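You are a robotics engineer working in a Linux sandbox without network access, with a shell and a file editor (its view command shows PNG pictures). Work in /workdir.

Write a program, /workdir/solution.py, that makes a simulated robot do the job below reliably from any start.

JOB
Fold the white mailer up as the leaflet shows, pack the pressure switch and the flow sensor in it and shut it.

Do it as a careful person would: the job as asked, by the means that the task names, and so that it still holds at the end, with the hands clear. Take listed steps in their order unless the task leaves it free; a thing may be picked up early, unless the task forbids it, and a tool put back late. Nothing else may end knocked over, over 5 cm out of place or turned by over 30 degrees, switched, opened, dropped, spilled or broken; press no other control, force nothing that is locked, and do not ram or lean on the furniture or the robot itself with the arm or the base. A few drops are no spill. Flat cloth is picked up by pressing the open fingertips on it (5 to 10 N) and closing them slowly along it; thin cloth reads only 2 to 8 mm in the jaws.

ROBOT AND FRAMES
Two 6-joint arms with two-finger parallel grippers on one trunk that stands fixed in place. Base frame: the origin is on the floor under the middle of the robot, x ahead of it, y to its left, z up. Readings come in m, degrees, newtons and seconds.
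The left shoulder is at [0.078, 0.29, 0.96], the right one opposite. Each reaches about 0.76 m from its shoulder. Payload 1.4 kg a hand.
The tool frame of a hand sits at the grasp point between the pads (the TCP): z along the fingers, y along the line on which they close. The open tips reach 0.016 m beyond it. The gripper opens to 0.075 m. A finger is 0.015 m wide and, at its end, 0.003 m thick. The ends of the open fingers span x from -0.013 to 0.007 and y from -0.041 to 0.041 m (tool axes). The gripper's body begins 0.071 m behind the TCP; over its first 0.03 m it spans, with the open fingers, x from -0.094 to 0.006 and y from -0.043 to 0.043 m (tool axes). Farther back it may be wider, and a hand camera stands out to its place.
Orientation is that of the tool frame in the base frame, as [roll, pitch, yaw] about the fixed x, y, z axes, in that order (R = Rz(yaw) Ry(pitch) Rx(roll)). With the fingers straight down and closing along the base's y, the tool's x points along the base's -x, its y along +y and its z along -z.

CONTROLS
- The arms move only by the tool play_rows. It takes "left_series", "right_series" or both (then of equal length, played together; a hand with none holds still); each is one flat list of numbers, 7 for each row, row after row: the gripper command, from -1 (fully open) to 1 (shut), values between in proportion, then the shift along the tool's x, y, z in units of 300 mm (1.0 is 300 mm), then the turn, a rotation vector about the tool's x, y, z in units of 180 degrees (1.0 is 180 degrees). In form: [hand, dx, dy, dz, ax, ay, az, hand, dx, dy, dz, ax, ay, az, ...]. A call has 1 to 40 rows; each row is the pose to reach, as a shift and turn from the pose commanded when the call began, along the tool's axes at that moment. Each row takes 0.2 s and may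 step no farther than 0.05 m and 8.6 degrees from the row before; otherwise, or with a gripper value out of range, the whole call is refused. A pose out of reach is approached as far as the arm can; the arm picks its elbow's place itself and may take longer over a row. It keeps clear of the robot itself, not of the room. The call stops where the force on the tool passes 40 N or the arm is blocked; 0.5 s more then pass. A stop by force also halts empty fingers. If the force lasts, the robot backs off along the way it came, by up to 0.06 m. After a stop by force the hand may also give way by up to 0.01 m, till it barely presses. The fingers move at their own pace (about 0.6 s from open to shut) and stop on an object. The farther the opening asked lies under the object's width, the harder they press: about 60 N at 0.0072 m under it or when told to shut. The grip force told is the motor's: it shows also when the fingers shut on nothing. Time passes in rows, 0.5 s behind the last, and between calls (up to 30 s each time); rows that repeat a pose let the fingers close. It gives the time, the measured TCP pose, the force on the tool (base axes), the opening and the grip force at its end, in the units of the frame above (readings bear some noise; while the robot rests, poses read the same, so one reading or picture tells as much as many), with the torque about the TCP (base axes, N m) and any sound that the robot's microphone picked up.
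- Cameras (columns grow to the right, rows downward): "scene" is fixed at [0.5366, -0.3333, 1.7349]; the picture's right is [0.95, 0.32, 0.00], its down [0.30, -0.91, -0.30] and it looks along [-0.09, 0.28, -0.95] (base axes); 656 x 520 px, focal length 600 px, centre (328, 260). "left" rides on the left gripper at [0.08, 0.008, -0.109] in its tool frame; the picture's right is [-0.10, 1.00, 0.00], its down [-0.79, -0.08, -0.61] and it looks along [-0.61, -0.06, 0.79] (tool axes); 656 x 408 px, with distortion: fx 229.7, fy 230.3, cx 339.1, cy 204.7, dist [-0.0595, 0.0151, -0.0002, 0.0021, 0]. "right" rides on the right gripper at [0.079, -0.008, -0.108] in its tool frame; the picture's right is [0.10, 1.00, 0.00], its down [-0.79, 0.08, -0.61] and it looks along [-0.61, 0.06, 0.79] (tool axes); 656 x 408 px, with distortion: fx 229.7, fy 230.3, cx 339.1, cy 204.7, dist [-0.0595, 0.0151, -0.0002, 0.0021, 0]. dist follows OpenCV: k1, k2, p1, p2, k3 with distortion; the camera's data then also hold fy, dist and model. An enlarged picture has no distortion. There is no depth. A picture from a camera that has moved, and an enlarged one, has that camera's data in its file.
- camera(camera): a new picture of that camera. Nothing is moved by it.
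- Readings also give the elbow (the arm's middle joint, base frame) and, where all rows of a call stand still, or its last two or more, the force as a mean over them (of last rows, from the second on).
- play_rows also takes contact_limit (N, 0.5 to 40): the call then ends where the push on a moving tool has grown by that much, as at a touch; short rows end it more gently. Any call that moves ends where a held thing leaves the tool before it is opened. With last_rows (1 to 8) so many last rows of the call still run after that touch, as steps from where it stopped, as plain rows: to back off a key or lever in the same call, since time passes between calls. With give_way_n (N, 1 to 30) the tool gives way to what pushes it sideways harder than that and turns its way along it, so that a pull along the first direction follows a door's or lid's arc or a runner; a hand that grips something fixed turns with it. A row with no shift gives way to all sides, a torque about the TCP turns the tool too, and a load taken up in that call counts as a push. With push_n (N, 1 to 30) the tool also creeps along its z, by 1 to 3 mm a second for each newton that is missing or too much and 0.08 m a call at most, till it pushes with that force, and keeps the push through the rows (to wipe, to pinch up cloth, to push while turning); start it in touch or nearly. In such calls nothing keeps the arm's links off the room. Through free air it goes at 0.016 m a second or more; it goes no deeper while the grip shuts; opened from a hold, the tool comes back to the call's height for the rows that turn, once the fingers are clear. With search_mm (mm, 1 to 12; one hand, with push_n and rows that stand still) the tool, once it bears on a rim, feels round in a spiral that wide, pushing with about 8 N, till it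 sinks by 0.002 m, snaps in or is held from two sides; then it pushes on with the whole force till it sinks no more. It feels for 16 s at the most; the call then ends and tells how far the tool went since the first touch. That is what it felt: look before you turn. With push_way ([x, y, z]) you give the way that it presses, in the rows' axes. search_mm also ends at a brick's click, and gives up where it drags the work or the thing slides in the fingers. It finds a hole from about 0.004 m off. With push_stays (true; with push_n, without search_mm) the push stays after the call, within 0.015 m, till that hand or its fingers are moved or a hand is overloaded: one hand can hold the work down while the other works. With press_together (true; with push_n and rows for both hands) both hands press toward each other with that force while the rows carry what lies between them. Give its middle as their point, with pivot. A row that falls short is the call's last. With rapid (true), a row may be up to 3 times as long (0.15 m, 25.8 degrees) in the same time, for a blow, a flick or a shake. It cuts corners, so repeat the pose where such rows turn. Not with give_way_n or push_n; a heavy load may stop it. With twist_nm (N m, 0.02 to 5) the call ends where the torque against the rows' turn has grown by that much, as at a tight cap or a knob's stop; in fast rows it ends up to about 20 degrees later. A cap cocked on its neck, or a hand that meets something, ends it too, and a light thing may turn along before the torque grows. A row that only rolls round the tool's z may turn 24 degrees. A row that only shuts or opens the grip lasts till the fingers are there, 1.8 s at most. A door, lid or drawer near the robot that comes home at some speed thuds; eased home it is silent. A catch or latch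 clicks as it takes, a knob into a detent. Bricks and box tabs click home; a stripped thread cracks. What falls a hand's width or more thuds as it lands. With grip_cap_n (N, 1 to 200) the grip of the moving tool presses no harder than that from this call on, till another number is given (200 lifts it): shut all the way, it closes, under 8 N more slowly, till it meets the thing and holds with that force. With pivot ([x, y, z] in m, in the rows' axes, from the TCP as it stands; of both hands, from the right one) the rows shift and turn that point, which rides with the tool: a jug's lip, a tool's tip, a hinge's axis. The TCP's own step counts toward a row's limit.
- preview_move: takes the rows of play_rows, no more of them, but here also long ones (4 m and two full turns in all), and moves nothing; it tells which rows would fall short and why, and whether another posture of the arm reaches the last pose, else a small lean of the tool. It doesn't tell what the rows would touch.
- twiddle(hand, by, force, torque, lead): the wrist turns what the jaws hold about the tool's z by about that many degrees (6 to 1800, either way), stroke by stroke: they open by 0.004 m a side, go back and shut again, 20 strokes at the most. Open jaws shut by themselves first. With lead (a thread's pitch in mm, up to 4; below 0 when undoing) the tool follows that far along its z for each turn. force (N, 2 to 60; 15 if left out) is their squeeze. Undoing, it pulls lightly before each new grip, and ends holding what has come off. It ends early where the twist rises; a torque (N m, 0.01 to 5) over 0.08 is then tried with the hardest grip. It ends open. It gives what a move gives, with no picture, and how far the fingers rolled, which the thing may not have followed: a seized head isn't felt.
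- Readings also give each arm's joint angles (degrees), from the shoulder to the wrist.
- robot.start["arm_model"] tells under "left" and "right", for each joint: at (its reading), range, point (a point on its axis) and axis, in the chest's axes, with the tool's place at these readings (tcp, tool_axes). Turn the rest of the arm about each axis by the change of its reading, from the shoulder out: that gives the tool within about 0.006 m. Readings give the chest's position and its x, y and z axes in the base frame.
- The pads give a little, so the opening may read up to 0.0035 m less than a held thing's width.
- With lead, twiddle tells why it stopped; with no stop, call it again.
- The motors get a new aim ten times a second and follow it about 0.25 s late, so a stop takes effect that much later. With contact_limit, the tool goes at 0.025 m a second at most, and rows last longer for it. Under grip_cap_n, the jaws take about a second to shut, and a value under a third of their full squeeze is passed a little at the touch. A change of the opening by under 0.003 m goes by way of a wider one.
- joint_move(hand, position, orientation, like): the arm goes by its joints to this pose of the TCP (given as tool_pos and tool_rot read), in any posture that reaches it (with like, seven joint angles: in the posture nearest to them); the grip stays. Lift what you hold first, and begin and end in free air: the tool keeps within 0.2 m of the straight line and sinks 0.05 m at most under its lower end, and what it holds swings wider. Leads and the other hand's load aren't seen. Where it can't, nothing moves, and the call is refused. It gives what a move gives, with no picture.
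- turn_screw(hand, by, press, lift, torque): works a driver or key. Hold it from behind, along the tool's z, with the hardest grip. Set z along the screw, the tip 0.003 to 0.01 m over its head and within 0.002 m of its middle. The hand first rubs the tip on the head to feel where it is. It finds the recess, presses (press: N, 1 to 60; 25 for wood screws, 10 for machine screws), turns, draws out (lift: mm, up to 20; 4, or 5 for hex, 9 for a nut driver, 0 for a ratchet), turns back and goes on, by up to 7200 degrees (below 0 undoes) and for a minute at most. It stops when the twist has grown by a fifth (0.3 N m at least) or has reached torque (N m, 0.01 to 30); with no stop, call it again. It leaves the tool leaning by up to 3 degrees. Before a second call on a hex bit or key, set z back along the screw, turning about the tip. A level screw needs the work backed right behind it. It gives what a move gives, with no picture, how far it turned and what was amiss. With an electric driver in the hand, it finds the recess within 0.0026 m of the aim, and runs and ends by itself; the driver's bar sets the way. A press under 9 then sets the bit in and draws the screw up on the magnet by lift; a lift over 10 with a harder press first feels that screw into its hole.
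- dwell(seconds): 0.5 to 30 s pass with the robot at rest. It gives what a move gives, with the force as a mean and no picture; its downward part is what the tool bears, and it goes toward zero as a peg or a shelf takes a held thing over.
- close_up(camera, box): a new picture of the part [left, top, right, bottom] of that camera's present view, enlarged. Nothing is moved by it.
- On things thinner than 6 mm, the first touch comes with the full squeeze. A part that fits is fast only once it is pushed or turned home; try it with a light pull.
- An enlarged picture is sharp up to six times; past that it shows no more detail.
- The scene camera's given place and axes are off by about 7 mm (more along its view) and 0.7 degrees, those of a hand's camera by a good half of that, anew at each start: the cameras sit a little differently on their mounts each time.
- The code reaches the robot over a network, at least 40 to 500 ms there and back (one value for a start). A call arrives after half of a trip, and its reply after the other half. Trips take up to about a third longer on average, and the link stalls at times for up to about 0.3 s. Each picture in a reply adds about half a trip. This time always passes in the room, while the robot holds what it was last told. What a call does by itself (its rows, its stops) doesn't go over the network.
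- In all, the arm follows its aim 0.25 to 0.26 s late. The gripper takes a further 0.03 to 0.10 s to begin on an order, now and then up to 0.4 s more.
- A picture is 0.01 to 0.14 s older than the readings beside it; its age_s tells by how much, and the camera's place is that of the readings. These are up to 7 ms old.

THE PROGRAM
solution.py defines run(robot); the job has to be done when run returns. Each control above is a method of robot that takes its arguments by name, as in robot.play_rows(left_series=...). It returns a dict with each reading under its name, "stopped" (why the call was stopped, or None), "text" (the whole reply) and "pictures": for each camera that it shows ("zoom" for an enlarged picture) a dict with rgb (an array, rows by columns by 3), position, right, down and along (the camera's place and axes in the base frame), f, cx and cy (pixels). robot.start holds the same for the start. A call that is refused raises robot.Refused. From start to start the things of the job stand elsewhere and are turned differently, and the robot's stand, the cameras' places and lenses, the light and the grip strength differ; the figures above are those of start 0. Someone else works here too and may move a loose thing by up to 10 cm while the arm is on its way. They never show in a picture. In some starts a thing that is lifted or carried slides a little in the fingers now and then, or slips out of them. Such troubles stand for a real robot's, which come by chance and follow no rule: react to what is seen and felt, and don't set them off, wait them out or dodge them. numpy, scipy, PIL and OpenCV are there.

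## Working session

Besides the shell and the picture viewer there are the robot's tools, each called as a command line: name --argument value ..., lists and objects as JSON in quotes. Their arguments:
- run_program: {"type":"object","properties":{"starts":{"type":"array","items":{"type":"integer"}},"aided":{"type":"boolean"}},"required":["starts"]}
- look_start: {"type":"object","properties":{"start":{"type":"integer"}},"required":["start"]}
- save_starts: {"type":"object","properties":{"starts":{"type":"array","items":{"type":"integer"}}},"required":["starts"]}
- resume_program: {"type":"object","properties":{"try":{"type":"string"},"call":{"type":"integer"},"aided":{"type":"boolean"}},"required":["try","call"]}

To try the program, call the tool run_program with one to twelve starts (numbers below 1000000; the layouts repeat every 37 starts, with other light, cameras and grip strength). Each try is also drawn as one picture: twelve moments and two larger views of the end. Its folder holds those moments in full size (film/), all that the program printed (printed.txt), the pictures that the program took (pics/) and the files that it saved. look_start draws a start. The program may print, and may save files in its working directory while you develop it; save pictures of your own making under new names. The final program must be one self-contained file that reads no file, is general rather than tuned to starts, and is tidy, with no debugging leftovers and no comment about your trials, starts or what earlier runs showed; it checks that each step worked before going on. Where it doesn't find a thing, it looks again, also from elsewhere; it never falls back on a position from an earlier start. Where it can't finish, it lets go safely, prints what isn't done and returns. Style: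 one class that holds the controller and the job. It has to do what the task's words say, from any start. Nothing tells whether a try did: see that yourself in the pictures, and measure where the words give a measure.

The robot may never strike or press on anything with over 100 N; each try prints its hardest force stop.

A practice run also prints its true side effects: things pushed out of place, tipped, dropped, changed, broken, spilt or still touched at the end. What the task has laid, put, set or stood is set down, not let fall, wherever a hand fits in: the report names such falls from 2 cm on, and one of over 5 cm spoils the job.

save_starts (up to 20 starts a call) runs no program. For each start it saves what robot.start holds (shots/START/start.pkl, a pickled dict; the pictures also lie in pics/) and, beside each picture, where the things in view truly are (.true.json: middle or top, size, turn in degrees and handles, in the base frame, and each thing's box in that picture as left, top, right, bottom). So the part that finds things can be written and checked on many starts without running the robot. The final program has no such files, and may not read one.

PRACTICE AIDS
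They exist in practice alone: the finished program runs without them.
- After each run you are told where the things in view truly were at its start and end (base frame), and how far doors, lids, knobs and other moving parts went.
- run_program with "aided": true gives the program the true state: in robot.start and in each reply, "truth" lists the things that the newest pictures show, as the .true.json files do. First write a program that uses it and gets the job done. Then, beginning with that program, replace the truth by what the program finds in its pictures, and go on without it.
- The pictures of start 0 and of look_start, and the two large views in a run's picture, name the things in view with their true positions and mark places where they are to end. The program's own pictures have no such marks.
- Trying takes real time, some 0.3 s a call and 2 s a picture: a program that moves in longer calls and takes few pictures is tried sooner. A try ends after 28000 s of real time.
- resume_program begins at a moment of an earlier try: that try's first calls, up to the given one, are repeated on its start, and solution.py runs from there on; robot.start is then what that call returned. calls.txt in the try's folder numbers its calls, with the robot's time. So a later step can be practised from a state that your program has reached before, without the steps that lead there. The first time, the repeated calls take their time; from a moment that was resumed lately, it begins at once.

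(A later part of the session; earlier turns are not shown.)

```bash
cd /workdir && wc src/*.py && cat src/d_acts.py
```

```text
  324  2014 14606 src/a_geo.py
  184  1474 11011 src/b_vis.py
  140  1021  7845 src/c_find.py
  329  2398 16227 src/d_acts.py
   50   298  2348 src/e_plan.py
  372  2127 20330 src/f_class.py
  190   862  8794 src/g_job.py
 1589 10194 81161 total


# ---------------------------------------------------------------- what the hands do, in the mailer's frame
# An act is a list of beats. A beat is one hand's move, or a tuple of moves that both hands make together,
# or a dict of the angles that creases have come to, or the share of its way that the mailer is taken by the moves that follow.

Move = namedtuple("Move", "side hand opening force moment", defaults=(0, 0 * Z, 0 * Z))


def moves_of(beat):
    return [beat] if isinstance(beat, Move) else list(beat)


def placed(frame, move):
    return Move(move.side, frame @ move.hand, move.opening, frame[:3, :3] @ move.force, frame[:3, :3] @ move.moment)


def led(move, motion=np.eye(4), press=0):
    """A hold carried along with a motion, pressing down with so many newtons."""
    return Move(move.side, motion @ move.hand, move.opening, -press * Z)


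def backed(move, distance, opening):
    return Move(move.side, move.hand @ pose(-distance * Z), opening)


def braced(hold, pusher, press):
    """A hold that sets itself against most of the other hand's level push."""
    force = -0.7 * pusher.force * (1, 1, 0)
    return hold._replace(force=force - press * Z, moment=np.cross((pusher.hand - hold.hand)[:3, 3], force))


def taking(hold, distance, opening):
    return [backed(hold, distance, opening), backed(hold, 0, opening), backed(hold, 0, 0)]


def leaving(hold, distance, opening):
    return taking(hold, distance, opening)[::-1]


def in_panel(name, shape, spot, along, camera_side, ahead=0):
    """A hand that lies in a panel's plane, so that its jaws close on the card."""
    return folded(name, shape) @ aim((*spot, CARD / 2 + ahead), (*along, 0), (*camera_side, 0))


def off_panel(name, shape, spot, behind):
    """A point behind a panel, on the side that ends up outside."""
    return carry(folded(name, shape), (*spot, CARD / 2 - behind))


def refold(name, shape, **angles):
    """The motion of a panel when some creases change to these angles."""
    return folded(name, {**shape, **angles}) @ inv(folded(name, shape))


def viewpoint(side, target, heading, lean, distance, roll=0):
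    """A shut hand whose camera looks at a point, past the fingers."""
    ray = leaning(heading, lean)
    eye = aim(target - distance * ray, ray, leaning(heading, lean - 90)) @ turn(Z, roll) @ turn(Y, 17)
    return Move(side, eye @ pose((-80, 0, 125)))


def outward(side, point):
    """The heading from a shoulder to a point."""
    return atan(point[1] + side * SHOULDER_Y, point[0] - SHOULDER_X)


SPOTS = np.array([(-115, 0), (115, 0), (0, -20), (0, 165), (-170, 0), (170, 0), (-55, 130), (55, 130)])


def sliding(start, goal, spots):
    """Two fingertips press on the flat blank and drag it from one place to another."""
    def fingers(share, height, press=0, drag=0):
        here, onward = frames_at(start + np.outer((share, share + 0.01), goal - start))
        moves = []
        for side, spot in zip(HANDS, spots):
            tip, next_tip = (carry(frame, (*spot, CARD + height)) for frame in (here, onward))
            heading, reach = outward(side, tip), norm(tip[:2] - (SHOULDER_X, -side * SHOULDER_Y))
            hand = aim(tip, leaning(heading, np.interp(reach, (180, 300, 420, 620), (-14, 0, 6, 42))), leaning(heading, -90))
            moves.append(placed(inv(here), Move(side, hand, 0, drag * unit(next_tip - tip) - press * Z)))
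        return [float(share), tuple(moves)]

    drag = [beat for share in (*np.linspace(0, 1, 9), 1) for beat in fingers(share, 0, 13, 7)]
    return fingers(0, 45) + fingers(0, 4) + fingers(0, 0) + fingers(0, 0, 13) + drag + fingers(1, 0, 13) + fingers(1, 1) + fingers(1, 80)


def prying(tilt, opening, press, height=CARD, shut=False):
    """The left hand stands with one finger on the floor; the other one is at the front wall's edge."""
    inner = pose((-35, -44 + 0.4 * (opening - 63), height)) @ turn(X, -tilt) @ aim(0 * Z, -Z, -X)
    return Move(LEFT, inner @ pose(-(opening / 2 + 2) * Y), 0 if shut else opening, -press * Z)


PRY_DOWN = [prying(-3, 72, 0, 50), prying(-3, 72, 0, 8), prying(-3, 72, 13), prying(-3, 63, 13), prying(-3, 63, 18)]
PRY_UP = [prying(-3, 63, 22, shut=True)] + [prying(tilt, 63, 22, shut=True) for tilt in (1, 5, 10, 15, 19)]
PRY_OFF = [prying(19, 75, 8), prying(19, 75, 0), prying(19, 75, 0, 60)]


def front_pusher(angle, radius=44, behind=5, force=0, lean=55):
    tip = off_panel("front", {"front": angle}, (30, -51.5 - radius), behind)
    return Move(RIGHT, aim(tip, leaning(105, lean), -X), 0, force * np.array([0, sin(angle), cos(angle)]))


UNDER_FRONT = [front_pusher(30, 95), front_pusher(0, 75, -4), front_pusher(0, 44, -4), front_pusher(22, 42)]


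def overfolding(angle):
    """Pushes the front wall from that angle as far over as it goes, so that it springs back nearly upright."""
    return ([front_pusher(a, force=3 * (a > 80)) for a in np.arange(163, angle - 10, -15)[::-1]]
            + [front_pusher(a) for a in (140, 120, 100, 80, 60)] + [front_pusher(60, 80, 15), {"front": 74}])


def pinning(spot, heading):
    """The left hand comes down and presses on the card."""
    def finger(height, press=0):
        return Move(LEFT, aim((*spot, CARD) - height * leaning(heading, 22), leaning(heading, 30), -X), 0, -press * Z)

    return [finger(70), finger(25), finger(4), finger(0), finger(0, 3), finger(0, 12)]


def floor_raised(angle):
    return turn(X, -angle, PANELS["back"].hinge)


def floor_lifter(angle):
    move = front_pusher(14, np.interp(angle, (15, 55), (42, 30)), 4)
    return move._replace(hand=pose(carry(floor_raised(angle), move.hand[:3, 3]), move.hand[:3, :3]))


PIN_BACK, PIN_FLOOR = pinning((0, 92), -50), pinning((10, 20), 0)
RAISE_FLOOR = [beat for angle in (5, 15, 25, 40, 55, 70, 82, 92, 92, 75, 60, 45, 30, 18, 8)
               for beat in ({"back": angle, "tip": -angle}, floor_lifter(angle))] + [{"back": 38, "tip": 0, "front": 30}]
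LAY_FLOOR = [led(PIN_FLOOR[-1], pose(carry(floor_raised(angle), (0, 20, 7)) - (0, 20, CARD))) for angle in (90, 65, 45, 30, 15, 0)] + PIN_FLOOR[-3:]
FIRST_FOLDS = ([{}] + PRY_DOWN + UNDER_FRONT[:2] + PRY_UP + UNDER_FRONT[2:] + PRY_OFF + PIN_BACK + RAISE_FLOOR + LAY_FLOOR
               + overfolding(30))


def front_hold(side, shape):
    return Move(side, in_panel("front", shape, (side * 45, -81.5), (0, 1), (-1, 0)))


def lid_hold(side, shape):
    return Move(side, in_panel("lid", shape, (side * 56, 160), (-side * cos(35), -sin(35)), (0, -1)))


def ear_hold(side, shape):
    return Move(side, in_panel(("back ear", side), shape, (side * 99, 84), (-side * cos(40), -sin(40)), (0, -1)))


def wall_hold(side, _):
    return Move(side, aim((side * 80, 14, 30), leaning(90, 50), -Y))


def raising_back(angle):
    """Folds the back wall far over by its left ear, taking the mailer along to where the arm can do so."""
    def hold(back, press):
        return led(ear_hold(LEFT, {"back": back}), press=press)

    act = []
    for share in np.linspace(0, 1, 7)[1:]:
        back = angle + share * (100 - angle)
        act += [share, {"back": back}, hold(back, 2)]
    return act + [hold(back, 3) for back in (115, 130, 144, 144, 125, 105, 78)] + [{"back": 70}]


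def carrying(hold):
    return [beat for share in np.linspace(0, 1, 7)[1:] for beat in (share, {}, led(hold))]


def steadying(side, back):
    """The hand on the lid stands the back wall at an angle and presses down along it."""
    return lid_hold(side, {"back": back})._replace(force=-8 * np.array([0, cos(back), sin(back)]) - 0.05 * (back - 70) * Y)


def folding_ears(side, shape):
    """A finger pushes first the back ear and then the front ear far round."""
    def finger(end, angle, radius=None, behind=6, up=0):
        name = ("back ear" if end > 0 else "front ear", side)
        if end > 0:
            tilt, swing, height, usual = np.interp(angle, (0, 60), (24, 10)), -angle / 10, 24, 27 + angle / 10
        else:
            tilt, swing, height, usual = np.interp(angle, (0, 140), (25, -10)), 0, 18, 35 + max(0, angle - 60) / 14
        tip = off_panel(name, {**shape, name: angle}, (side * (80 + (radius or usual)), end * (51.5 + height)), behind) + up * Z
        return Move(side, pose(tip) @ turn(X, tilt) @ turn(Z, side * swing) @ aim(0 * Z, leaning(90 + 90 * side, 48), side * X))

    def swing_in(end):
        return [finger(end, a) for a in (0, 20, 40, 60, 80, 100, 120, 135, 150, 150)] + [finger(end, a, 40, 9) for a in (120, 90, 60)]

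    above = finger(-1, 60, 60, 8, 45)
    return ([finger(1, 0, 75, 20, 30), finger(1, 0, 65, 20), finger(1, 0, 30, 20)] + swing_in(1)
            + [finger(-1, 35, 70, 0, 15), finger(-1, 0, 66, 16, 5), finger(-1, 0, 35, 14)] + swing_in(-1)
            + [above, {("back ear", side): 68, ("front ear", side): 68}])


def flattening_ear(side):
    """The jaws press the front ear flat against the front wall, which makes it stand square."""
    def jaws(u, v, height, opening):
        return Move(side, aim((side * u, v - opening / 2, height), leaning(90 + 90 * side, 48), side * X), opening)

    return [jaws(*numbers) for numbers in ((125, -18, 60, 50), (115, -18, 24, 50), (70, -18, 24, 50), (55, -22, 24, 46), (47, -32, 24, 32),
                                           (46, -40, 24, 18), (46, -50, 24, 0), (46, -50, 24, 0), (46, -40, 24, 16), (50, -25, 24, 32),
                                           (75, -14, 24, 45), (125, -14, 60, 50))]


def wall_jaws(side, u, height, lean, opening=0, force=(0, 0)):
    """The inner finger's tip at a place in the side wall's section; the hand leans outward."""
    middle = (side * (u + opening / 2 * cos(lean)), -3, height - opening / 2 * sin(lean))
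    return Move(side, pose(middle) @ turn(Y, side * lean) @ aim(0 * Z, leaning(90, 30), -Y), opening, np.array([side * force[0], 0, force[1]]))


def under_side(side, hold):
    """The holding hand rolls the mailer so that the other one gets under the side panel."""
    rolled = led(hold, turn(Y, -9 * side, (-83 * side, 0, 0)))
    return [wall_jaws(side, 215, 60, 55), led(hold), (rolled, wall_jaws(side, 215, 30, 55)), wall_jaws(side, 212, 12, 55),
            wall_jaws(side, 178, 12, 55), wall_jaws(side, 178, 30, 55), led(hold), hold]


def raising_side(side, angles=(25, 35, 45, 55, 65, 75, 82, 88)):
    radii = np.interp(angles, (20, 60), (97, 90))
    return [wall_jaws(side, 83.3 + r * cos(a), 1.5 + r * sin(a), 55, 0, (-sin(a), cos(a))) for a, r in zip(angles, radii)]


def creasing_side(side, hold):
    """Raises a side panel and lets it spring back halfway, where it keeps the ears in."""
    return (under_side(side, hold) + raising_side(side) + raising_side(side, (100, 112, 112, 90, 70, 50))
            + [wall_jaws(side, 190, 100, 55), {("outer", side): 52, ("top", side): 5, ("inner", side): 5}])


def rolling(side):
    """One finger rolls the inner wall over the ears while the other one stays outside the outer wall."""
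    act = []
    for angle in range(15, 151, 15):
        u, height = 80 - 33 * sin(angle) + 4.85 * cos(angle), 56.6 + 33 * cos(angle) + 4.85 * sin(angle)
        lean = np.interp(angle, (0, 45, 90, 135, 170), (55, 50, 30, 10, 0))
        opening = max(0, (np.interp(angle, (0, 30, 120, 170), (85, 89, 88, 85.5)) - u) / cos(lean))
        act.append(wall_jaws(side, u, height, lean, opening, (-2.5 * max(cos(angle), 0), -2.5 * sin(angle))))
    return act


def clamping(side):
    """The jaws close on the double wall, which holds the ears in it as they stand."""
    return [wall_jaws(side, 66, 31, -2, 20), wall_jaws(side, 71, 31, -2, 10), wall_jaws(side, 80, 30, 0), wall_jaws(side, 80, 30, 0, 0, (0, -8))]


def squaring_front(hold):
    """While one hand clamps the side wall, the other one pushes the front wall upright."""
    def finger(angle, radius=42, force=0):
        tip = off_panel("front", {"front": angle}, (-18 * hold.side, -51.5 - radius), 5)
        hand = aim(tip, leaning(90 - 50 * hold.side, 38), -hold.side * X - Y)
        return Move(-hold.side, hand, 0, force * Y)

    pushes = [finger(angle, force=force) for angle, force in ((70, 1), (80, 4), (90, 7), (94, 8), (94, 8))]
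    return [finger(60, 95), finger(52)] + [(push, braced(hold, push, 10)) for push in pushes] + [(finger(84), hold), finger(70, 95)]


def locking(side):
    """The jaws squeeze the double wall and rock it till its tab clicks into the floor."""
    return [wall_jaws(side, 80, 30, lean, 0, (0, -2)) for lean in (3, 3, 7, 7, 0, -4, -4, -8, -8, -10, 0)]


def off_side(side):
    return [wall_jaws(side, 65, 30, 0, 30)] * 2 + [led(wall_jaws(side, 65, 90, 0, 30), pose(-30 * Y))]


def pressing_top(side):
    def finger(height, press=0):
        return Move(side, aim((side * 78, -15, height), leaning(90 + 17 * side, 8), side * X), 0, -press * Z)

    return [finger(90), finger(62), finger(58, 18), finger(58, 18), finger(60), finger(90)]


def wing_jaws(side, shape, u, ahead, opening=0, v=None):
    """The pushing finger's tip at u, so far ahead of the lid; the other finger is behind it."""
    spot = (side * u, v or 143 + (u - 52) * 0.3)
    return Move(side, in_panel("lid", shape, spot, (-side * cos(32), -sin(32)), (0, -1), ahead - opening / 2), opening)


def folding_wing(side, shape):
    """A finger sweeps the wing round, and the jaws end up pressing it flat on the lid."""
    sweep_round = [wing_jaws(side, shape, 72 + 30 * cos(a) + 2 * sin(a), 30 * sin(a) - 4 * cos(a) + 6 * (0 < a < 95),
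                             min(0.9 * a, 30 * sin(a) + 32), np.interp(a, (90, 160), (157, 145)))
                   ._replace(force=2 * np.array([-side * sin(a), -cos(a), 0]) * (0 < a < 130)) for a in range(0, 161, 20)]
    return ([wing_jaws(side, shape, 150, -20), wing_jaws(side, shape, 101, -15)] + sweep_round
            + [wing_jaws(side, shape, 50, 7, 24)] + [wing_jaws(side, shape, 52, 1.5)] * 3)


def off_wing(side, shape):
    return [wing_jaws(side, shape, *numbers) for numbers in ((52, 1.5), (55, 9, 18), (62, 14, 26), (80, 14, 26, 160), (125, 10, 26, 185))]


def astride(front_finger, lean, opening, force):
    """The right hand with one finger ahead of the other, the front one at a point."""
    hand = pose(front_finger) @ turn(X, lean) @ aim(opening / 2 * Y, leaning(180, 20), X)
    return Move(RIGHT, hand, opening, np.array(force, float))


def tuck_jaws(shape, lean, gap, force=(0, 0, 0), behind=0):
    """One finger on the outside of the tuck, the other one that gap behind the lid."""
    front = off_panel("tuck", shape, (5, 242), CARD / 2 + behind)
    normal = folded("lid", shape)[:3, 2]
    span = (off_panel("lid", shape, (0, 150), CARD / 2) - front) @ normal / (turn(X, lean)[:3, 1] @ normal)
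    return astride(front, lean, min(72, max(0, span) + gap), force)


def folding_tuck(hold, shape):
    def jaws(a):
        force = np.interp(a, (0, 25, 75, 120), (1, 7, 7, 2)) * np.array([0, -cos(0.85 * a + 42), -sin(0.85 * a + 42)])
        return tuck_jaws({**shape, "tuck": a}, 20, np.interp(a, (0, 80), (20, 0)), force)

    start = tuck_jaws({**shape, "tuck": 0}, 20, 20, behind=8)
    return [backed(start, 40, start.opening), start] + [(jaws(a), braced(hold, jaws(a), 3)) for a in range(0, 106, 15)]


def lowering_lid(hold, shape):
    """Both hands swing the lid down till the tuck's edge is inside the front wall."""
    jaws = {lid: tuck_jaws({**shape, "lid": lid, "tuck": 113}, 20 + 0.6 * (lid - 43), 3, (0, 3, -2)) for lid in (43, 50, 57, 63, 68)}
    return [(move, braced(led(hold, refold("lid", shape, lid=lid)), move, 2)) for lid, move in jaws.items()]


def shutting(hold, shape):
    """The right hand's back finger takes the lid over from the left hand and presses it home."""
    def finger(lid, press, lean=5, opening=55):
        tip = off_panel("lid", {**shape, "lid": lid}, (5, 174.6), CARD / 2)
        return astride(tip - opening * turn(X, lean)[:3, 1], lean, opening, -press * Z)

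    def drawn(distance, rise):
        return led(backed(hold, distance, 18), pose(-rise * folded("lid", shape)[:3, 2]))

    return [(finger(69, 4, 30, 44), led(hold)), finger(69, 4, 15, 50), finger(69, 4), drawn(0, 5), drawn(10, 6), drawn(50, 10), drawn(70, 20),
            finger(78, 5), finger(85, 6), finger(90, 8), finger(92, 14), finger(92, 14), finger(88, 0), finger(50, 0)]
```

```bash
cd /workdir && cat src/g_job.py
```

```text
    # ------------------------------------------------------------ getting the mailer in hand and in place

    def approach(self, act, **doubts):
        """Travels to an act's first move and looks from there, till the mailer is found where it was thought to be."""
        for _ in range(3):
            self.travel(placed(self.frame, act[0]))
            if self.look(act[0].side, **doubts) < 14:
                return
            require(self.fits_here(act) > -0.4, "the mailer has been moved")
        raise Snag("the mailer does not stay in its place")

    def slide(self, goal):
        """Slides the flat blank by one stroke toward a goal."""
        detours = self.place + self.chance.random((400, 1)) * (goal - self.place) + self.chance.normal(size=(400, 3)) * (45, 45, 15)
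        corners, lack = route(self.place, goal, lambda places: self.mailer_room(frames_at(places), self.shape), 25, np.array([6, 6, 2]), detours)
        way = next((corner for corner in corners[1:] if norm((corner - self.place) * (1, 1, 3)) > 20), goal) - self.place
        way /= max(1, abs(way[2]) / 55, norm(way[:2]) / 220)
        spots = [spot for spot in SPOTS if spot[1] < 50 or self.shape.get("back", 0) < 12]
        pairs = [pair for pair in itertools.permutations(spots, 2) if 150 < norm(pair[0] - pair[1]) < 260]
        for end in self.place + np.outer((1, 0.5, 0.25), way):
            act = min((sliding(self.place, end, pair) for pair in pairs), key=lambda act: self.leeway(act, end[None])[2][0])
            if self.leeway(act, end[None])[1][0] > 0.3:
                break
        else:
            raise Snag("there is no room to slide the blank")
        self.gather(act[1])
        if self.look(*HANDS) < 14:
            self.perform(act, end)
            self.look(*HANDS, doubt=14)

    def slide_for(self, act):
        """Slides the flat blank till there is room for an act."""
        for attempt in range(9):
            goal, leeway = self.station(act)
            if self.fits_here(act) > min(leeway - 0.2, 0.9) - 0.1 * attempt:
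                return
            self.slide(goal)
        raise Snag("the blank could not be slid to where there is room")

    def take(self, side, hold):
        """Pinches the card, and then lets the other hand go."""
        self.approach(taking(hold(side, self.shape), 75, 38))
        self.holders.add(side)
        self.perform(taking(hold(side, self.shape), 75, 38))
        require(0.8 < self.opening(side) < 11, "the jaws missed the card")
        self.leave(-side)

    def leave(self, side):
        if side in self.holders:
            self.holders.remove(side)
            self.perform(leaving(self.hold(side), 75, 32))

    def bring(self, act):
        """The holding hand takes the mailer to where there is room for an act."""
        (side,) = self.holders
        hold = self.hold(side)
        if self.fits_here([{}, hold] + act) < 1.2:
            goal, leeway = self.station(carrying(hold) + act)
            require(leeway > -0.4, "there is no room to work")
            self.park(-side)
            self.perform(carrying(hold), goal)

    def get_hold(self, side, hold):
        """Gets the mailer into a hand; if it is out of that hand's reach, the other one brings it."""
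        def act(side, hold):
            return taking(hold(side, self.shape), 75, 38)

        if side in self.holders and apart(self.hold(side).hand, hold(side, self.shape).hand)[0] < 25:
            return
        if not self.holders and self.fits_here(act(side, hold)) < 0.3:
            self.take(*max(self.holds(), key=lambda option: self.fits_here(act(*option))))
        if -side in self.holders:
            self.bring(act(side, hold))
        elif self.fits_here(act(side, hold)) < 0.3:
            self.bring(act(side, hold))
        self.leave(side)
        self.take(side, hold)

    def holds(self):
        """The holds that the mailer offers as it is."""
        offered = {lid_hold: self.shape.get("back", 0) > 30, front_hold: self.shape.get("front", 0) > 60}
        return [(side, hold) for side in HANDS for hold in offered if offered[hold]]

    # ------------------------------------------------------------ the job

    def crease_walls(self):
        """Pries the front wall up, gets a finger under it, and creases the back wall by raising the floor."""
        self.slide_for(FIRST_FOLDS)
        self.gather((PRY_DOWN[0], UNDER_FRONT[0]))
        self.approach(FIRST_FOLDS[1:])
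        self.perform(PRY_DOWN + UNDER_FRONT[:2])
        self.perform(PRY_UP, grip=14)
        self.perform(UNDER_FRONT[2:], grip=14)
        self.perform(PRY_OFF)
        self.begin(PIN_BACK)
        self.perform(RAISE_FLOOR)
        self.perform(PIN_BACK[:0:-1] + LAY_FLOOR)
        self.look(RIGHT, unsure=["front", "back"])
        require(self.shape["back"] > 22, "the walls did not come up")

    def fold_front(self):
        self.perform(overfolding(self.shape["front"]) + PIN_FLOOR[::-1])
        self.look(*HANDS, unsure=["front"])
        require(self.shape["front"] > 58, "the front wall does not stand")

    def fold_back(self):
        self.get_hold(LEFT, ear_hold)
        self.park(RIGHT)
        act = raising_back(self.shape["back"])
        self.perform(act, self.station(act + leaving(act[-2], 75, 32) + taking(lid_hold(LEFT, act[-1]), 75, 38))[0])
        self.leave(LEFT)
        self.look(LEFT, doubt=12, unsure=["back"])
        require(self.shape["back"] > 55, "the back wall does not stand")

    def steady(self, side, act, back):
        """Holds the mailer by its lid where there is room for the other hand's act."""
        self.get_hold(side, lid_hold)
        self.bring([steadying(side, back)] + act)
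        self.perform([steadying(side, self.shape["back"]), steadying(side, back), {"back": back, "lid": 0}])
        self.approach(act)

    def fold_ears(self, side):
        ears = [("back ear", side), ("front ear", side)]
        self.steady(-side, folding_ears(side, {**self.shape, "back": 80}), 80)
        act = folding_ears(side, self.shape)
        for part in (act[:13], act[13:29], act[29:]):
            self.perform(part)
        self.look(side, unsure=ears)
        require(all(self.shape[ear] > 45 for ear in ears), "an ear does not stay in")

    def crease_side(self, side):
        self.steady(-side, creasing_side(side, steadying(-side, 80)), 80)
        act = creasing_side(side, self.hold(-side))
        for part in (act[:8], act[8:19], act[19:]):
            self.perform(part)
        self.look(side, unsure=[("outer", side)])
        require(self.shape["outer", side] > 30, "the side wall did not come up")

    def first_side(self, side):
        def acts(hold):
            upright = led(hold, refold("lid", {"back": 80}, back=98))._replace(force=steadying(-side, 98).force)
            return (under_side(side, hold) + raising_side(side), [upright], rolling(side), clamping(side), leaving(upright, 75, 32),
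                    squaring_front(clamping(side)[-1]), locking(side))

        self.steady(-side, sum(acts(steadying(-side, 80)), []), 80)
        raising, upright, roll, clamp, _, square, lock = acts(self.hold(-side))
        for act in (raising, upright, roll):
            self.perform(act)
        self.perform(clamp + [{("outer", side): 90, ("top", side): 70, ("inner", side): 110, "back": 90}], grip=10)
        self.leave(-side)
        self.look(-side)
        self.begin(square[:-2], grip=10)
        self.perform(square[-2:], grip=10)
        for k in range(0, 11, 4):
            self.perform(lock[k:k + 4])

    def steps(self):
        return [("find the mailer", self.survey),
                ("make room", lambda: self.slide_for(FIRST_FOLDS)),
                ("crease the walls", self.crease_walls),
                ("fold the front wall up", self.fold_front),
                ("fold the back wall up", self.fold_back),
                ("fold the right ears in", lambda: self.fold_ears(RIGHT)),
                ("raise the right wall", lambda: self.crease_side(RIGHT)),
                ("fold the left ears in", lambda: self.fold_ears(LEFT)),
                ("roll and lock the left wall", lambda: self.first_side(LEFT)),
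                ]

    def let_go(self):
        pass

    def do_job(self):
        steps = self.steps()
        for number, (words, step) in enumerate(steps):
            for _ in range(4):
                try:
                    step()
                    break
                except Snag as snag:
                    print(f"Trying to {words}: {snag}.")
                    self.let_go()
            else:
                print("Not done: " + "; ".join(words for words, _ in steps[number:]) + ".")
                return
        print("The mailer is folded, packed and shut.")


def run(robot):
    MailerPacker(robot).do_job()
```

```bash
cd /workdir && cat src/f_class.py
```

```text
# ---------------------------------------------------------------- the controller and the job

Shot = namedtuple("Shot", "camera joints mount view flat pixel")


class Snag(Exception):
    """A step did not go as it should."""


def require(condition, trouble):
    if not condition:
        raise Snag(trouble)


def true_camera(camera, joints, mount, faults):
    if camera == SCENE:
        return mount @ nudge(faults)
    return true_hand(camera, joints, faults) @ mount @ nudge(faults[6:12])


class MailerPacker:
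    """Drives both arms and does the job."""

    def __init__(self, robot):
        self.robot, self.reading = robot, robot.start
        self.faults = {camera: np.zeros(len(spread)) for camera, spread in FAULT_SPREAD.items()}
        self.orders, self.moves, self.holders = {}, {}, set()
        for side in HANDS:
            self.rest_as_read(side, JAWS)
        self.shape, self.things, self.bench = {"x": 380, "y": 0, "yaw": 0}, {}, None
        self.clicks = 0
        self.chance = np.random.default_rng(0)

    # ------------------------------------------------------------ moving

    @property
    def place(self):
        return np.array([self.shape[key] for key in PLACE[:3]], float)

    @property
    def frame(self):
        return lying(*self.place)

    def read_hand(self, side):
        rotation = Rotation.from_euler("xyz", self.reading[HANDS[side] + "_tool_rot"], degrees=True).as_matrix()
        return pose(1e3 * np.array(self.reading[HANDS[side] + "_tool_pos"]) - BENCH * Z, rotation) @ pose(TIP * Z)

    def hand(self, side):
        return true_hand(side, solve(side, self.read_hand(side)), self.faults[side])

    def opening(self, side):
        return 1e3 * self.reading[HANDS[side] + "_opening"]

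    def balls(self, side):
        return hull(side, solve(side, self.hand(side)), self.opening(side))

    def hold(self, side):
        """A hand's last move, in the mailer's frame."""
        return placed(inv(self.frame), self.moves[side])

    def rest_as_read(self, side, opening):
        self.orders[side], self.moves[side] = self.read_hand(side), Move(side, self.hand(side), opening)

    def play(self, rows, grip):
        """Plays rows of {side: (pose as the motors read it, opening)}."""
        for _ in range(len(rows) // 40 + 4):
            batch, series = rows[:40], {}
            for side in rows[0]:
                steps = inv(self.orders[side] @ pose(-TIP * Z)) @ np.array([row[side][0] for row in batch]) @ pose(-TIP * Z)
                jaws = np.clip([1 - 2 * row[side][1] / JAWS for row in batch], -1, 1)
                numbers = np.column_stack([jaws, steps[:, :3, 3] / 300, Rotation.from_matrix(steps[:, :3, :3]).as_rotvec() / np.pi])
                series[HANDS[side] + "_series"] = numbers.ravel().tolist()
            try:
                self.reading = self.robot.play_rows(**series, grip_cap_n=grip)
            except self.robot.Refused as refusal:
                raise Snag(f"a move was refused ({refusal})") from refusal
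            self.clicks += "click" in str(self.reading.get("heard"))
            stopped = self.reading["stopped"]
            if stopped:
                done = max(int((re.findall(r"row (\d+)", stopped) or [1])[0]) - 1, 0)
                self.orders = {side: self.read_hand(side) for side in HANDS}
                require("left the tool" in stopped, stopped)
                rows = self.in_short_rows(rows[min(done, len(rows) - 1):])
                continue
            self.orders.update({side: order for side, (order, _) in batch[-1].items()})
            short = np.array(re.findall(r"short by ([\d.]+) m and ([\d.]+) deg", self.reading["text"]), float).reshape(-1, 2)
            require((short < (0.012, 8)).all(), "an arm could not follow")
            rows = rows[40:]
            if not rows:
                return
        raise Snag("a move was stopped again and again")

    def in_short_rows(self, rows):
        short, last = [], dict(self.orders)
        for row in rows:
            ends = {side: (last[side] @ pose(-TIP * Z), order @ pose(-TIP * Z)) for side, (order, _) in row.items()}
            count = int(max(max(np.divide(apart(*pair), (47, 8.4))) for pair in ends.values())) + 1
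            parts = {side: between(*pair, np.arange(1, count + 1) / count) @ pose(TIP * Z) for side, pair in ends.items()}
            short += [{side: (parts[side][k], row[side][1]) for side in row} for k in range(count)]
            last.update({side: order for side, (order, _) in row.items()})
        return short

    def go(self, beats, pace=14, grip=200):
        """Makes moves given in the world frame, by at most pace mm a row."""
        moves, rows = dict(self.moves), []
        sides = {move.side for beat in beats for move in moves_of(beat)}
        for beat in beats:
            before, moves = moves, {**moves, **{move.side: move for move in moves_of(beat)}}
            pairs = [(before[side], moves[side]) for side in sides]
            count = int(max(max(*np.divide(apart(a.hand, b.hand), (pace, 8.2)), norm(a.force - b.force) / 4.1) for a, b in pairs)) + 1
            shares, orders = np.arange(1, count + 1) / count, {}
            for a, b in pairs:
                joints = true_joints(a.side, between(a.hand, b.hand, shares), self.faults[a.side])
                require((joints > JOINT_RANGE[:, 0] - (3, 3, -12, 3, 3, 3)).all() and (joints < JOINT_RANGE[:, 1] + 3).all(), "a place is out of reach")
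                pushes = np.outer(1 - shares, np.r_[a.force, a.moment]) + np.outer(shares, np.r_[b.force, b.moment])
                orders[a.side] = chain(a.side, joints + strain(a.side, joints, pushes))[0]
            rows += [{side: (orders[side][k], moves[side].opening) for side in sides} for k in range(count)]
        try:
            self.play(self.in_short_rows(rows), grip)
        except Snag:
            self.moves = {side: Move(side, self.hand(side), self.opening(side) * (self.opening(side) > 10)) for side in HANDS}
            raise
        self.moves = moves

    def perform(self, act, goal=None, **manner):
        """Does an act on the mailer, which may take it to another place, and notes what becomes of it."""
        start, shape, beats = self.place, dict(self.shape), []
        for beat in act:
            if isinstance(beat, dict):
                shape.update(beat)
            elif isinstance(beat, float):
                shape.update(zip(PLACE, start + beat * (goal - start)))
            else:
                beats.append([placed(lying(*(shape[key] for key in PLACE[:3])), move) for move in moves_of(beat)])
        self.go(beats, **manner)
        self.shape = shape

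    def travel(self, move):
        """Takes a hand through free air to a move given in the world frame, round all that is in the way."""
        side, faults = move.side, self.faults[move.side]
        start, goal = (true_joints(side, m.hand, faults) for m in (self.moves[side], move))
        card, other = cKDTree(card_points(self.shape)), self.balls(-side)

        def room(joints):
            balls = hull(side, solve(side, true_hand(side, joints, faults)), move.opening)
            near = np.minimum(card.query(balls, distance_upper_bound=70)[0], balls[..., 2]) - BALL_RADII
            return np.min([near.min(1), self.things_room(balls, BALL_RADII), arms_room(balls, other), 22 + 4 * joint_room(joints).min(1)], 0)

        spread = self.chance.normal(size=(300, 6)) * self.chance.uniform(0.2, 1.5, (300, 1)) * (18, 14, 18, 22, 22, 10)
        detours = start + self.chance.random((300, 1)) * (goal - start) + spread - (0, 8, 0, 0, 0, 0)
        corners, lack = route(start, goal, room, 22, np.array([1.5, 1.5, 2, 3, 4, 8]), detours)
        require(lack < 16, f"the {HANDS[side]} arm has no free way")
        hands = true_hand(side, np.vstack([line(a, b, 0.25) for a, b in zip(corners, corners[1:])]), faults)
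        effort = np.cumsum(np.max(np.divide(apart(hands[:-1], hands[1:]), [[38], [7.3]]), 0))
        rows = np.searchsorted(effort, np.linspace(0, effort[-1], int(effort[-1]) + 2)[1:-1])
        self.go([Move(side, hand, move.opening) for hand in hands[rows]] + [move], pace=45)

    def begin(self, act, **manner):
        """Travels to an act's first move and does the rest of it."""
        self.travel(placed(self.frame, act[0]))
        if act[1:]:
            self.perform(act[1:], **manner)

    def gather(self, moves):
        """Takes both free hands to their moves, given in the mailer's frame."""
        def room(move):
            return arms_room(hull(move.side, solve(move.side, move.hand), move.opening), self.balls(-move.side))

        first, second = sorted((placed(self.frame, move) for move in moves), key=room, reverse=True)
        if room(first) < 20:
            self.park(second.side)
        self.travel(first)
        self.travel(second)

    def park(self, side):
        self.travel(Move(side, true_hand(side, PARKED, self.faults[side])))

    # ------------------------------------------------------------ finding room

    def bench_room(self, points):
        """How far points lie inside the part of the bench that things were seen to lie on."""
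        return -(points[..., :2] @ self.bench[:, :2].T + self.bench[:, 2]).max(-1)

    def things_room(self, points, radii=0):
        return np.min([(block_room(block, points) - radii).min(-1) for block in [TRUNK, *self.things.values()]], 0)

    def mailer_room(self, frames, shape):
        points = on_panels(panel_frames({**shape, "x": 0, "y": 0, "yaw": 0}), RIM_PANEL, RIM)
        points = points[np.unique(np.round(points / 20), axis=0, return_index=True)[1]]
        return np.minimum(self.things_room(carry(frames, points)), self.bench_room(carry(frames, PANELS["floor"].outline)).min(-1) + 25)

    def leeway(self, act, goals):
        """For each goal of the mailer: an act's least leeway in joint ranges and clearances (1 is enough), and how cramped it is in all."""
        least, cramp, alive = np.full(len(goals), 9.0), np.zeros(len(goals)), np.arange(len(goals))

        def note(leeway):
            least[alive] = np.minimum(least[alive], leeway)
            cramp[alive] += np.exp(-2 * np.maximum(leeway, -30))

        def scenes():
            frames, done = frames_at(goals), {}
            for beat in act:
                if isinstance(beat, float):
                    frames, done = frames_at(self.place + beat * (goals - self.place)), {}
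                elif isinstance(beat, dict):
                    yield frames, beat
                elif any(m.side not in done or max(np.divide(apart(m.hand, done[m.side].hand), (15, 6))) > 1 for m in moves_of(beat)):
                    done.update({move.side: move for move in moves_of(beat)})
                    yield frames, moves_of(beat)

        for frames, beat in scenes():
            for move in [] if isinstance(beat, dict) else beat:
                note(joint_room(solve(move.side, frames[alive] @ move.hand) - self.faults[move.side][:6]).min(1) / 6)
                alive = alive[least[alive] >= min(-1.5, least[alive].max() - 1)]
        shape, arms = self.shape, {}
        for frames, beat in scenes():
            if isinstance(beat, dict):
                shape = {**shape, **beat}
                note(self.mailer_room(frames[alive], shape) / 12)
                alive = alive[least[alive] >= min(-1.5, least[alive].max() - 1)]
        alive = alive[np.argsort(cramp[alive])[:2000]]
        alive = alive[::len(alive) // 700 + 1]
        for frames, beat in scenes():
            for move in [] if isinstance(beat, dict) else beat:
                arms[move.side] = hull(move.side, solve(move.side, frames[alive] @ move.hand), move.opening)
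                note((self.things_room(arms[move.side], BALL_RADII) - 4) / 10)
            if len(arms) == 2 and not isinstance(beat, dict):
                note((arms_room(arms[LEFT], arms[RIGHT]) - 4) / 10)
        return goals[alive], least[alive], cramp[alive]

    def fits_here(self, act):
        return self.leeway(act, self.place[None])[1][0]

    def station(self, act):
        """The best place for the mailer in an act, and the act's leeway there."""
        goals, least, cramp = self.leeway(act, STATIONS)
        best = np.argmin(cramp + norm((goals - self.place) * (1, 1, 2), axis=1) / 1500)
        return goals[best], least[best]

    # ------------------------------------------------------------ looking

    def shot(self, camera, around=None):
        """A picture from a camera; given points, the scene camera's is enlarged around them."""
        if around is None:
            picture = self.robot.camera(camera=CAMERAS[camera])["pictures"][CAMERAS[camera]]
        else:
            whole = self.robot.start["pictures"]["scene"]
            at = pixels(make_view(whole, camera_pose(whole) @ nudge(self.faults[SCENE]), None), around)
            size = np.array(whole["rgb"].shape[1::-1])
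            half = size / 2 * np.clip(1.1 * (np.ptp(at, axis=0) / size).max() + 0.05, 0.2, 0.9)
            middle = np.clip((at.min(0) + at.max(0)) / 2, half, size - half)
            picture = self.robot.close_up(camera="scene", box=np.r_[middle - half, middle + half].astype(int).tolist())["pictures"]["zoom"]
        joints, mount = None, camera_pose(picture)
        if camera != SCENE:
            joints, mount = solve(camera, self.read_hand(camera)), inv(self.read_hand(camera)) @ mount
        eye = true_camera(camera, joints, mount, self.faults[camera])
        balls = np.vstack([np.column_stack([self.balls(side), BALL_RADII]) for side in HANDS])
        return Shot(camera, joints, mount, make_view(picture, eye, balls[norm(balls[:, :3] - eye[:3, 3], axis=1) > 50]), None, None)

    def look(self, *sides, doubt=5, unsure=()):
        """Looks where the mailer is and how its creases stand, with these hands' cameras and the scene's.

        The creases named in unsure are sought over their whole range.
        """
        views = [self.shot(side).view for side in sides] + [self.shot(SCENE, card_points(self.shape)).view]
        return self.make_out(views, doubt, unsure)

    def make_out(self, views, doubt, unsure):
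        def spread(shape, doubt):
            return {"x": doubt, "y": doubt, "yaw": doubt / 2, "z": 1, **play_of(shape)}

        def gauged(sight):
            shape = dict(sight.shape)
            for name in unsure:
                shape[name] = max(range(0, 135, 5), key=lambda angle: (matches(sight.views, {**shape, name: angle}, 3)[0] - 0.5).sum())
            return fit(sight.views, shape, spread(shape, 3))

        sight = gauged(fit(views, self.shape, spread(self.shape, doubt)))
        for view in views[:-1] + [None] if sight.agreement < 0.68 else []:
            found = find_mailer(view or self.shot(SCENE).view, self.shape, play_of(self.shape), 150).shape
            sight = max(sight, gauged(fit(views, found, spread(found, 4))), key=lambda s: s.count * s.agreement)
        require(sight.agreement > 0.55, "the mailer could not be made out")
        before = self.place
        self.shape = {**sight.shape, "z": 0, "yaw": before[2] + wrap(sight.shape["yaw"] - before[2])}
        return norm((self.place - before) * (1, 1, 1.5))

    def calibration_views(self, side):
        """Views of the blank from postures as unlike each other as may be."""
        moves = []
        for heading, lean, distance, roll, x, y in self.chance.uniform((-45, 0, 270, -65, -25, 15), (45, 60, 360, 65, 25, 65), (600, 6)):
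            target = carry(self.frame, (x, y, 0))
            moves.append(viewpoint(side, target, outward(side, target) + heading, lean, distance, roll))
        joints = solve(side, np.array([move.hand for move in moves]))
        balls = hull(side, joints)
        room = np.minimum(self.things_room(balls, BALL_RADII), arms_room(balls, self.balls(-side)))
        good = np.flatnonzero((joint_room(joints).min(1) > 4) & (room > 45))
        require(len(good) > 8, "there is no room to look at the blank")
        chosen = [good[norm(joints[good] - joints[good].mean(0), axis=1).argmin()]]
        while len(chosen) < 8:
            chosen.append(good[norm((joints[good, None] - joints[chosen]) * (1, 1, 1, 1, 1, 0.6), axis=2).min(1).argmax()])
        return [moves[k] for k in chosen[:1] + sorted(chosen[1:], key=lambda k: joints[k, 5])]

    def calibrate(self, shots):
        """Finds the faults of arms and cameras, and the blank's place, that make all shots of the flat blank agree."""
        spread = np.concatenate(list(FAULT_SPREAD.values()))

        def unpack(numbers):
            return dict(zip(FAULT_SPREAD, np.split(numbers[3:] * spread, (15, 30))))

        def misses(numbers):
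            faults, blank = unpack(numbers), lying(*numbers[:3])
            eyes = [true_camera(s.camera, s.joints, s.mount, faults[s.camera]) for s in shots]
            return [pixels(s.view._replace(pose=eye), carry(blank, s.flat)) - s.pixel for s, eye in zip(shots, eyes)]

        first = np.r_[self.place, np.concatenate(list(self.faults.values())) / spread]
        best = least_squares(lambda numbers: np.r_[0.7 * np.vstack(misses(numbers)).ravel(), numbers[3:]], first, loss="soft_l1", f_scale=2).x
        self.faults, self.shape = unpack(best), dict(zip(PLACE, best[:3]))
        return np.array([miss.std() + norm(miss.mean(0)) for miss in misses(best)])

    def blank_in(self, shot, reach):
        """A shot with the blank's edges marked in it, as a list of one; or an empty list."""
        lean = 0.7 if shot.camera == SCENE else 3.5
        sight = find_mailer(shot.view, self.shape, {"z": 12, "tip": lean, "roll": lean}, reach)
        sight = fit([shot.view], sight.shape, {"x": 4, "y": 4, "yaw": 2, "z": 6, "tip": lean / 2, "roll": lean / 2})
        edges = visible_edges(shot.view, sight.shape)
        seen = np.flatnonzero(matches([shot.view], sight.shape)[0] > 0.5)[::12]
        return [shot._replace(flat=edges.flat[seen], pixel=edges.pixel[seen])] if sight.agreement > 0.7 and sight.count > 120 else []

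    def survey(self):
        """Finds the blank and what stands around it, and measures the arms and cameras against the blank."""
        for side in HANDS:
            self.park(side)
        shots = self.blank_in(self.shot(SCENE), 360)
        for side in [] if shots else HANDS:
            self.travel(viewpoint(side, np.array([400., 0, 0]), 40 * side, 30, 480))
            shots += self.blank_in(self.shot(side), 360)
            self.park(side)
        require(shots, "the mailer was not found")
        self.shape = fit_blank(shots[0])
        self.find_surroundings()
        shots = self.blank_in(self.shot(SCENE, card_points(self.shape)), 60) or shots
        for side in HANDS:
            for move in self.calibration_views(side):
                self.travel(move)
                shots += self.blank_in(self.shot(side), 100)
                misses = self.calibrate(shots)
            self.park(side)
            require(sum(shot.camera == side for shot in shots) >= 5, f"the {HANDS[side]} camera did not make the blank out")
        require(self.look() < 4 and np.median(misses) < 2, "the pictures of the blank do not agree")
        self.find_surroundings()

    def find_surroundings(self):
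        self.things.pop(TRAY, None)
        found = {}
        for camera in (SCENE, RIGHT, LEFT):
            if camera != SCENE:
                self.travel(viewpoint(camera, np.array([560., 60, 0]), 30 * camera, 45, 560))
            view = self.shot(camera).view
            found = {LEAFLET: found.get(LEAFLET) or find_leaflet(view, self.place[:2]),
                     TRAY: found.get(TRAY) or find_block(view, TRAY, self.place, 700, 0)}
            self.things.update({name: block for name, block in found.items() if block})
            if camera != SCENE:
                self.park(camera)
            if all(found.values()):
                break
        require(all(found.values()), "the tray or the leaflet was not found")
        tray, leaflet = (carry(found[name].frame, CORNERS * found[name].size) for name in (TRAY, LEAFLET))
        self.bench = ConvexHull(np.vstack([card_points(self.shape), tray, leaflet])[:, :2]).equations
        view = self.shot(SCENE, tray).view
        self.things.update({item: block for item in ITEMS for block in [find_block(view, item, tray.mean(0), 150)] if block})
```

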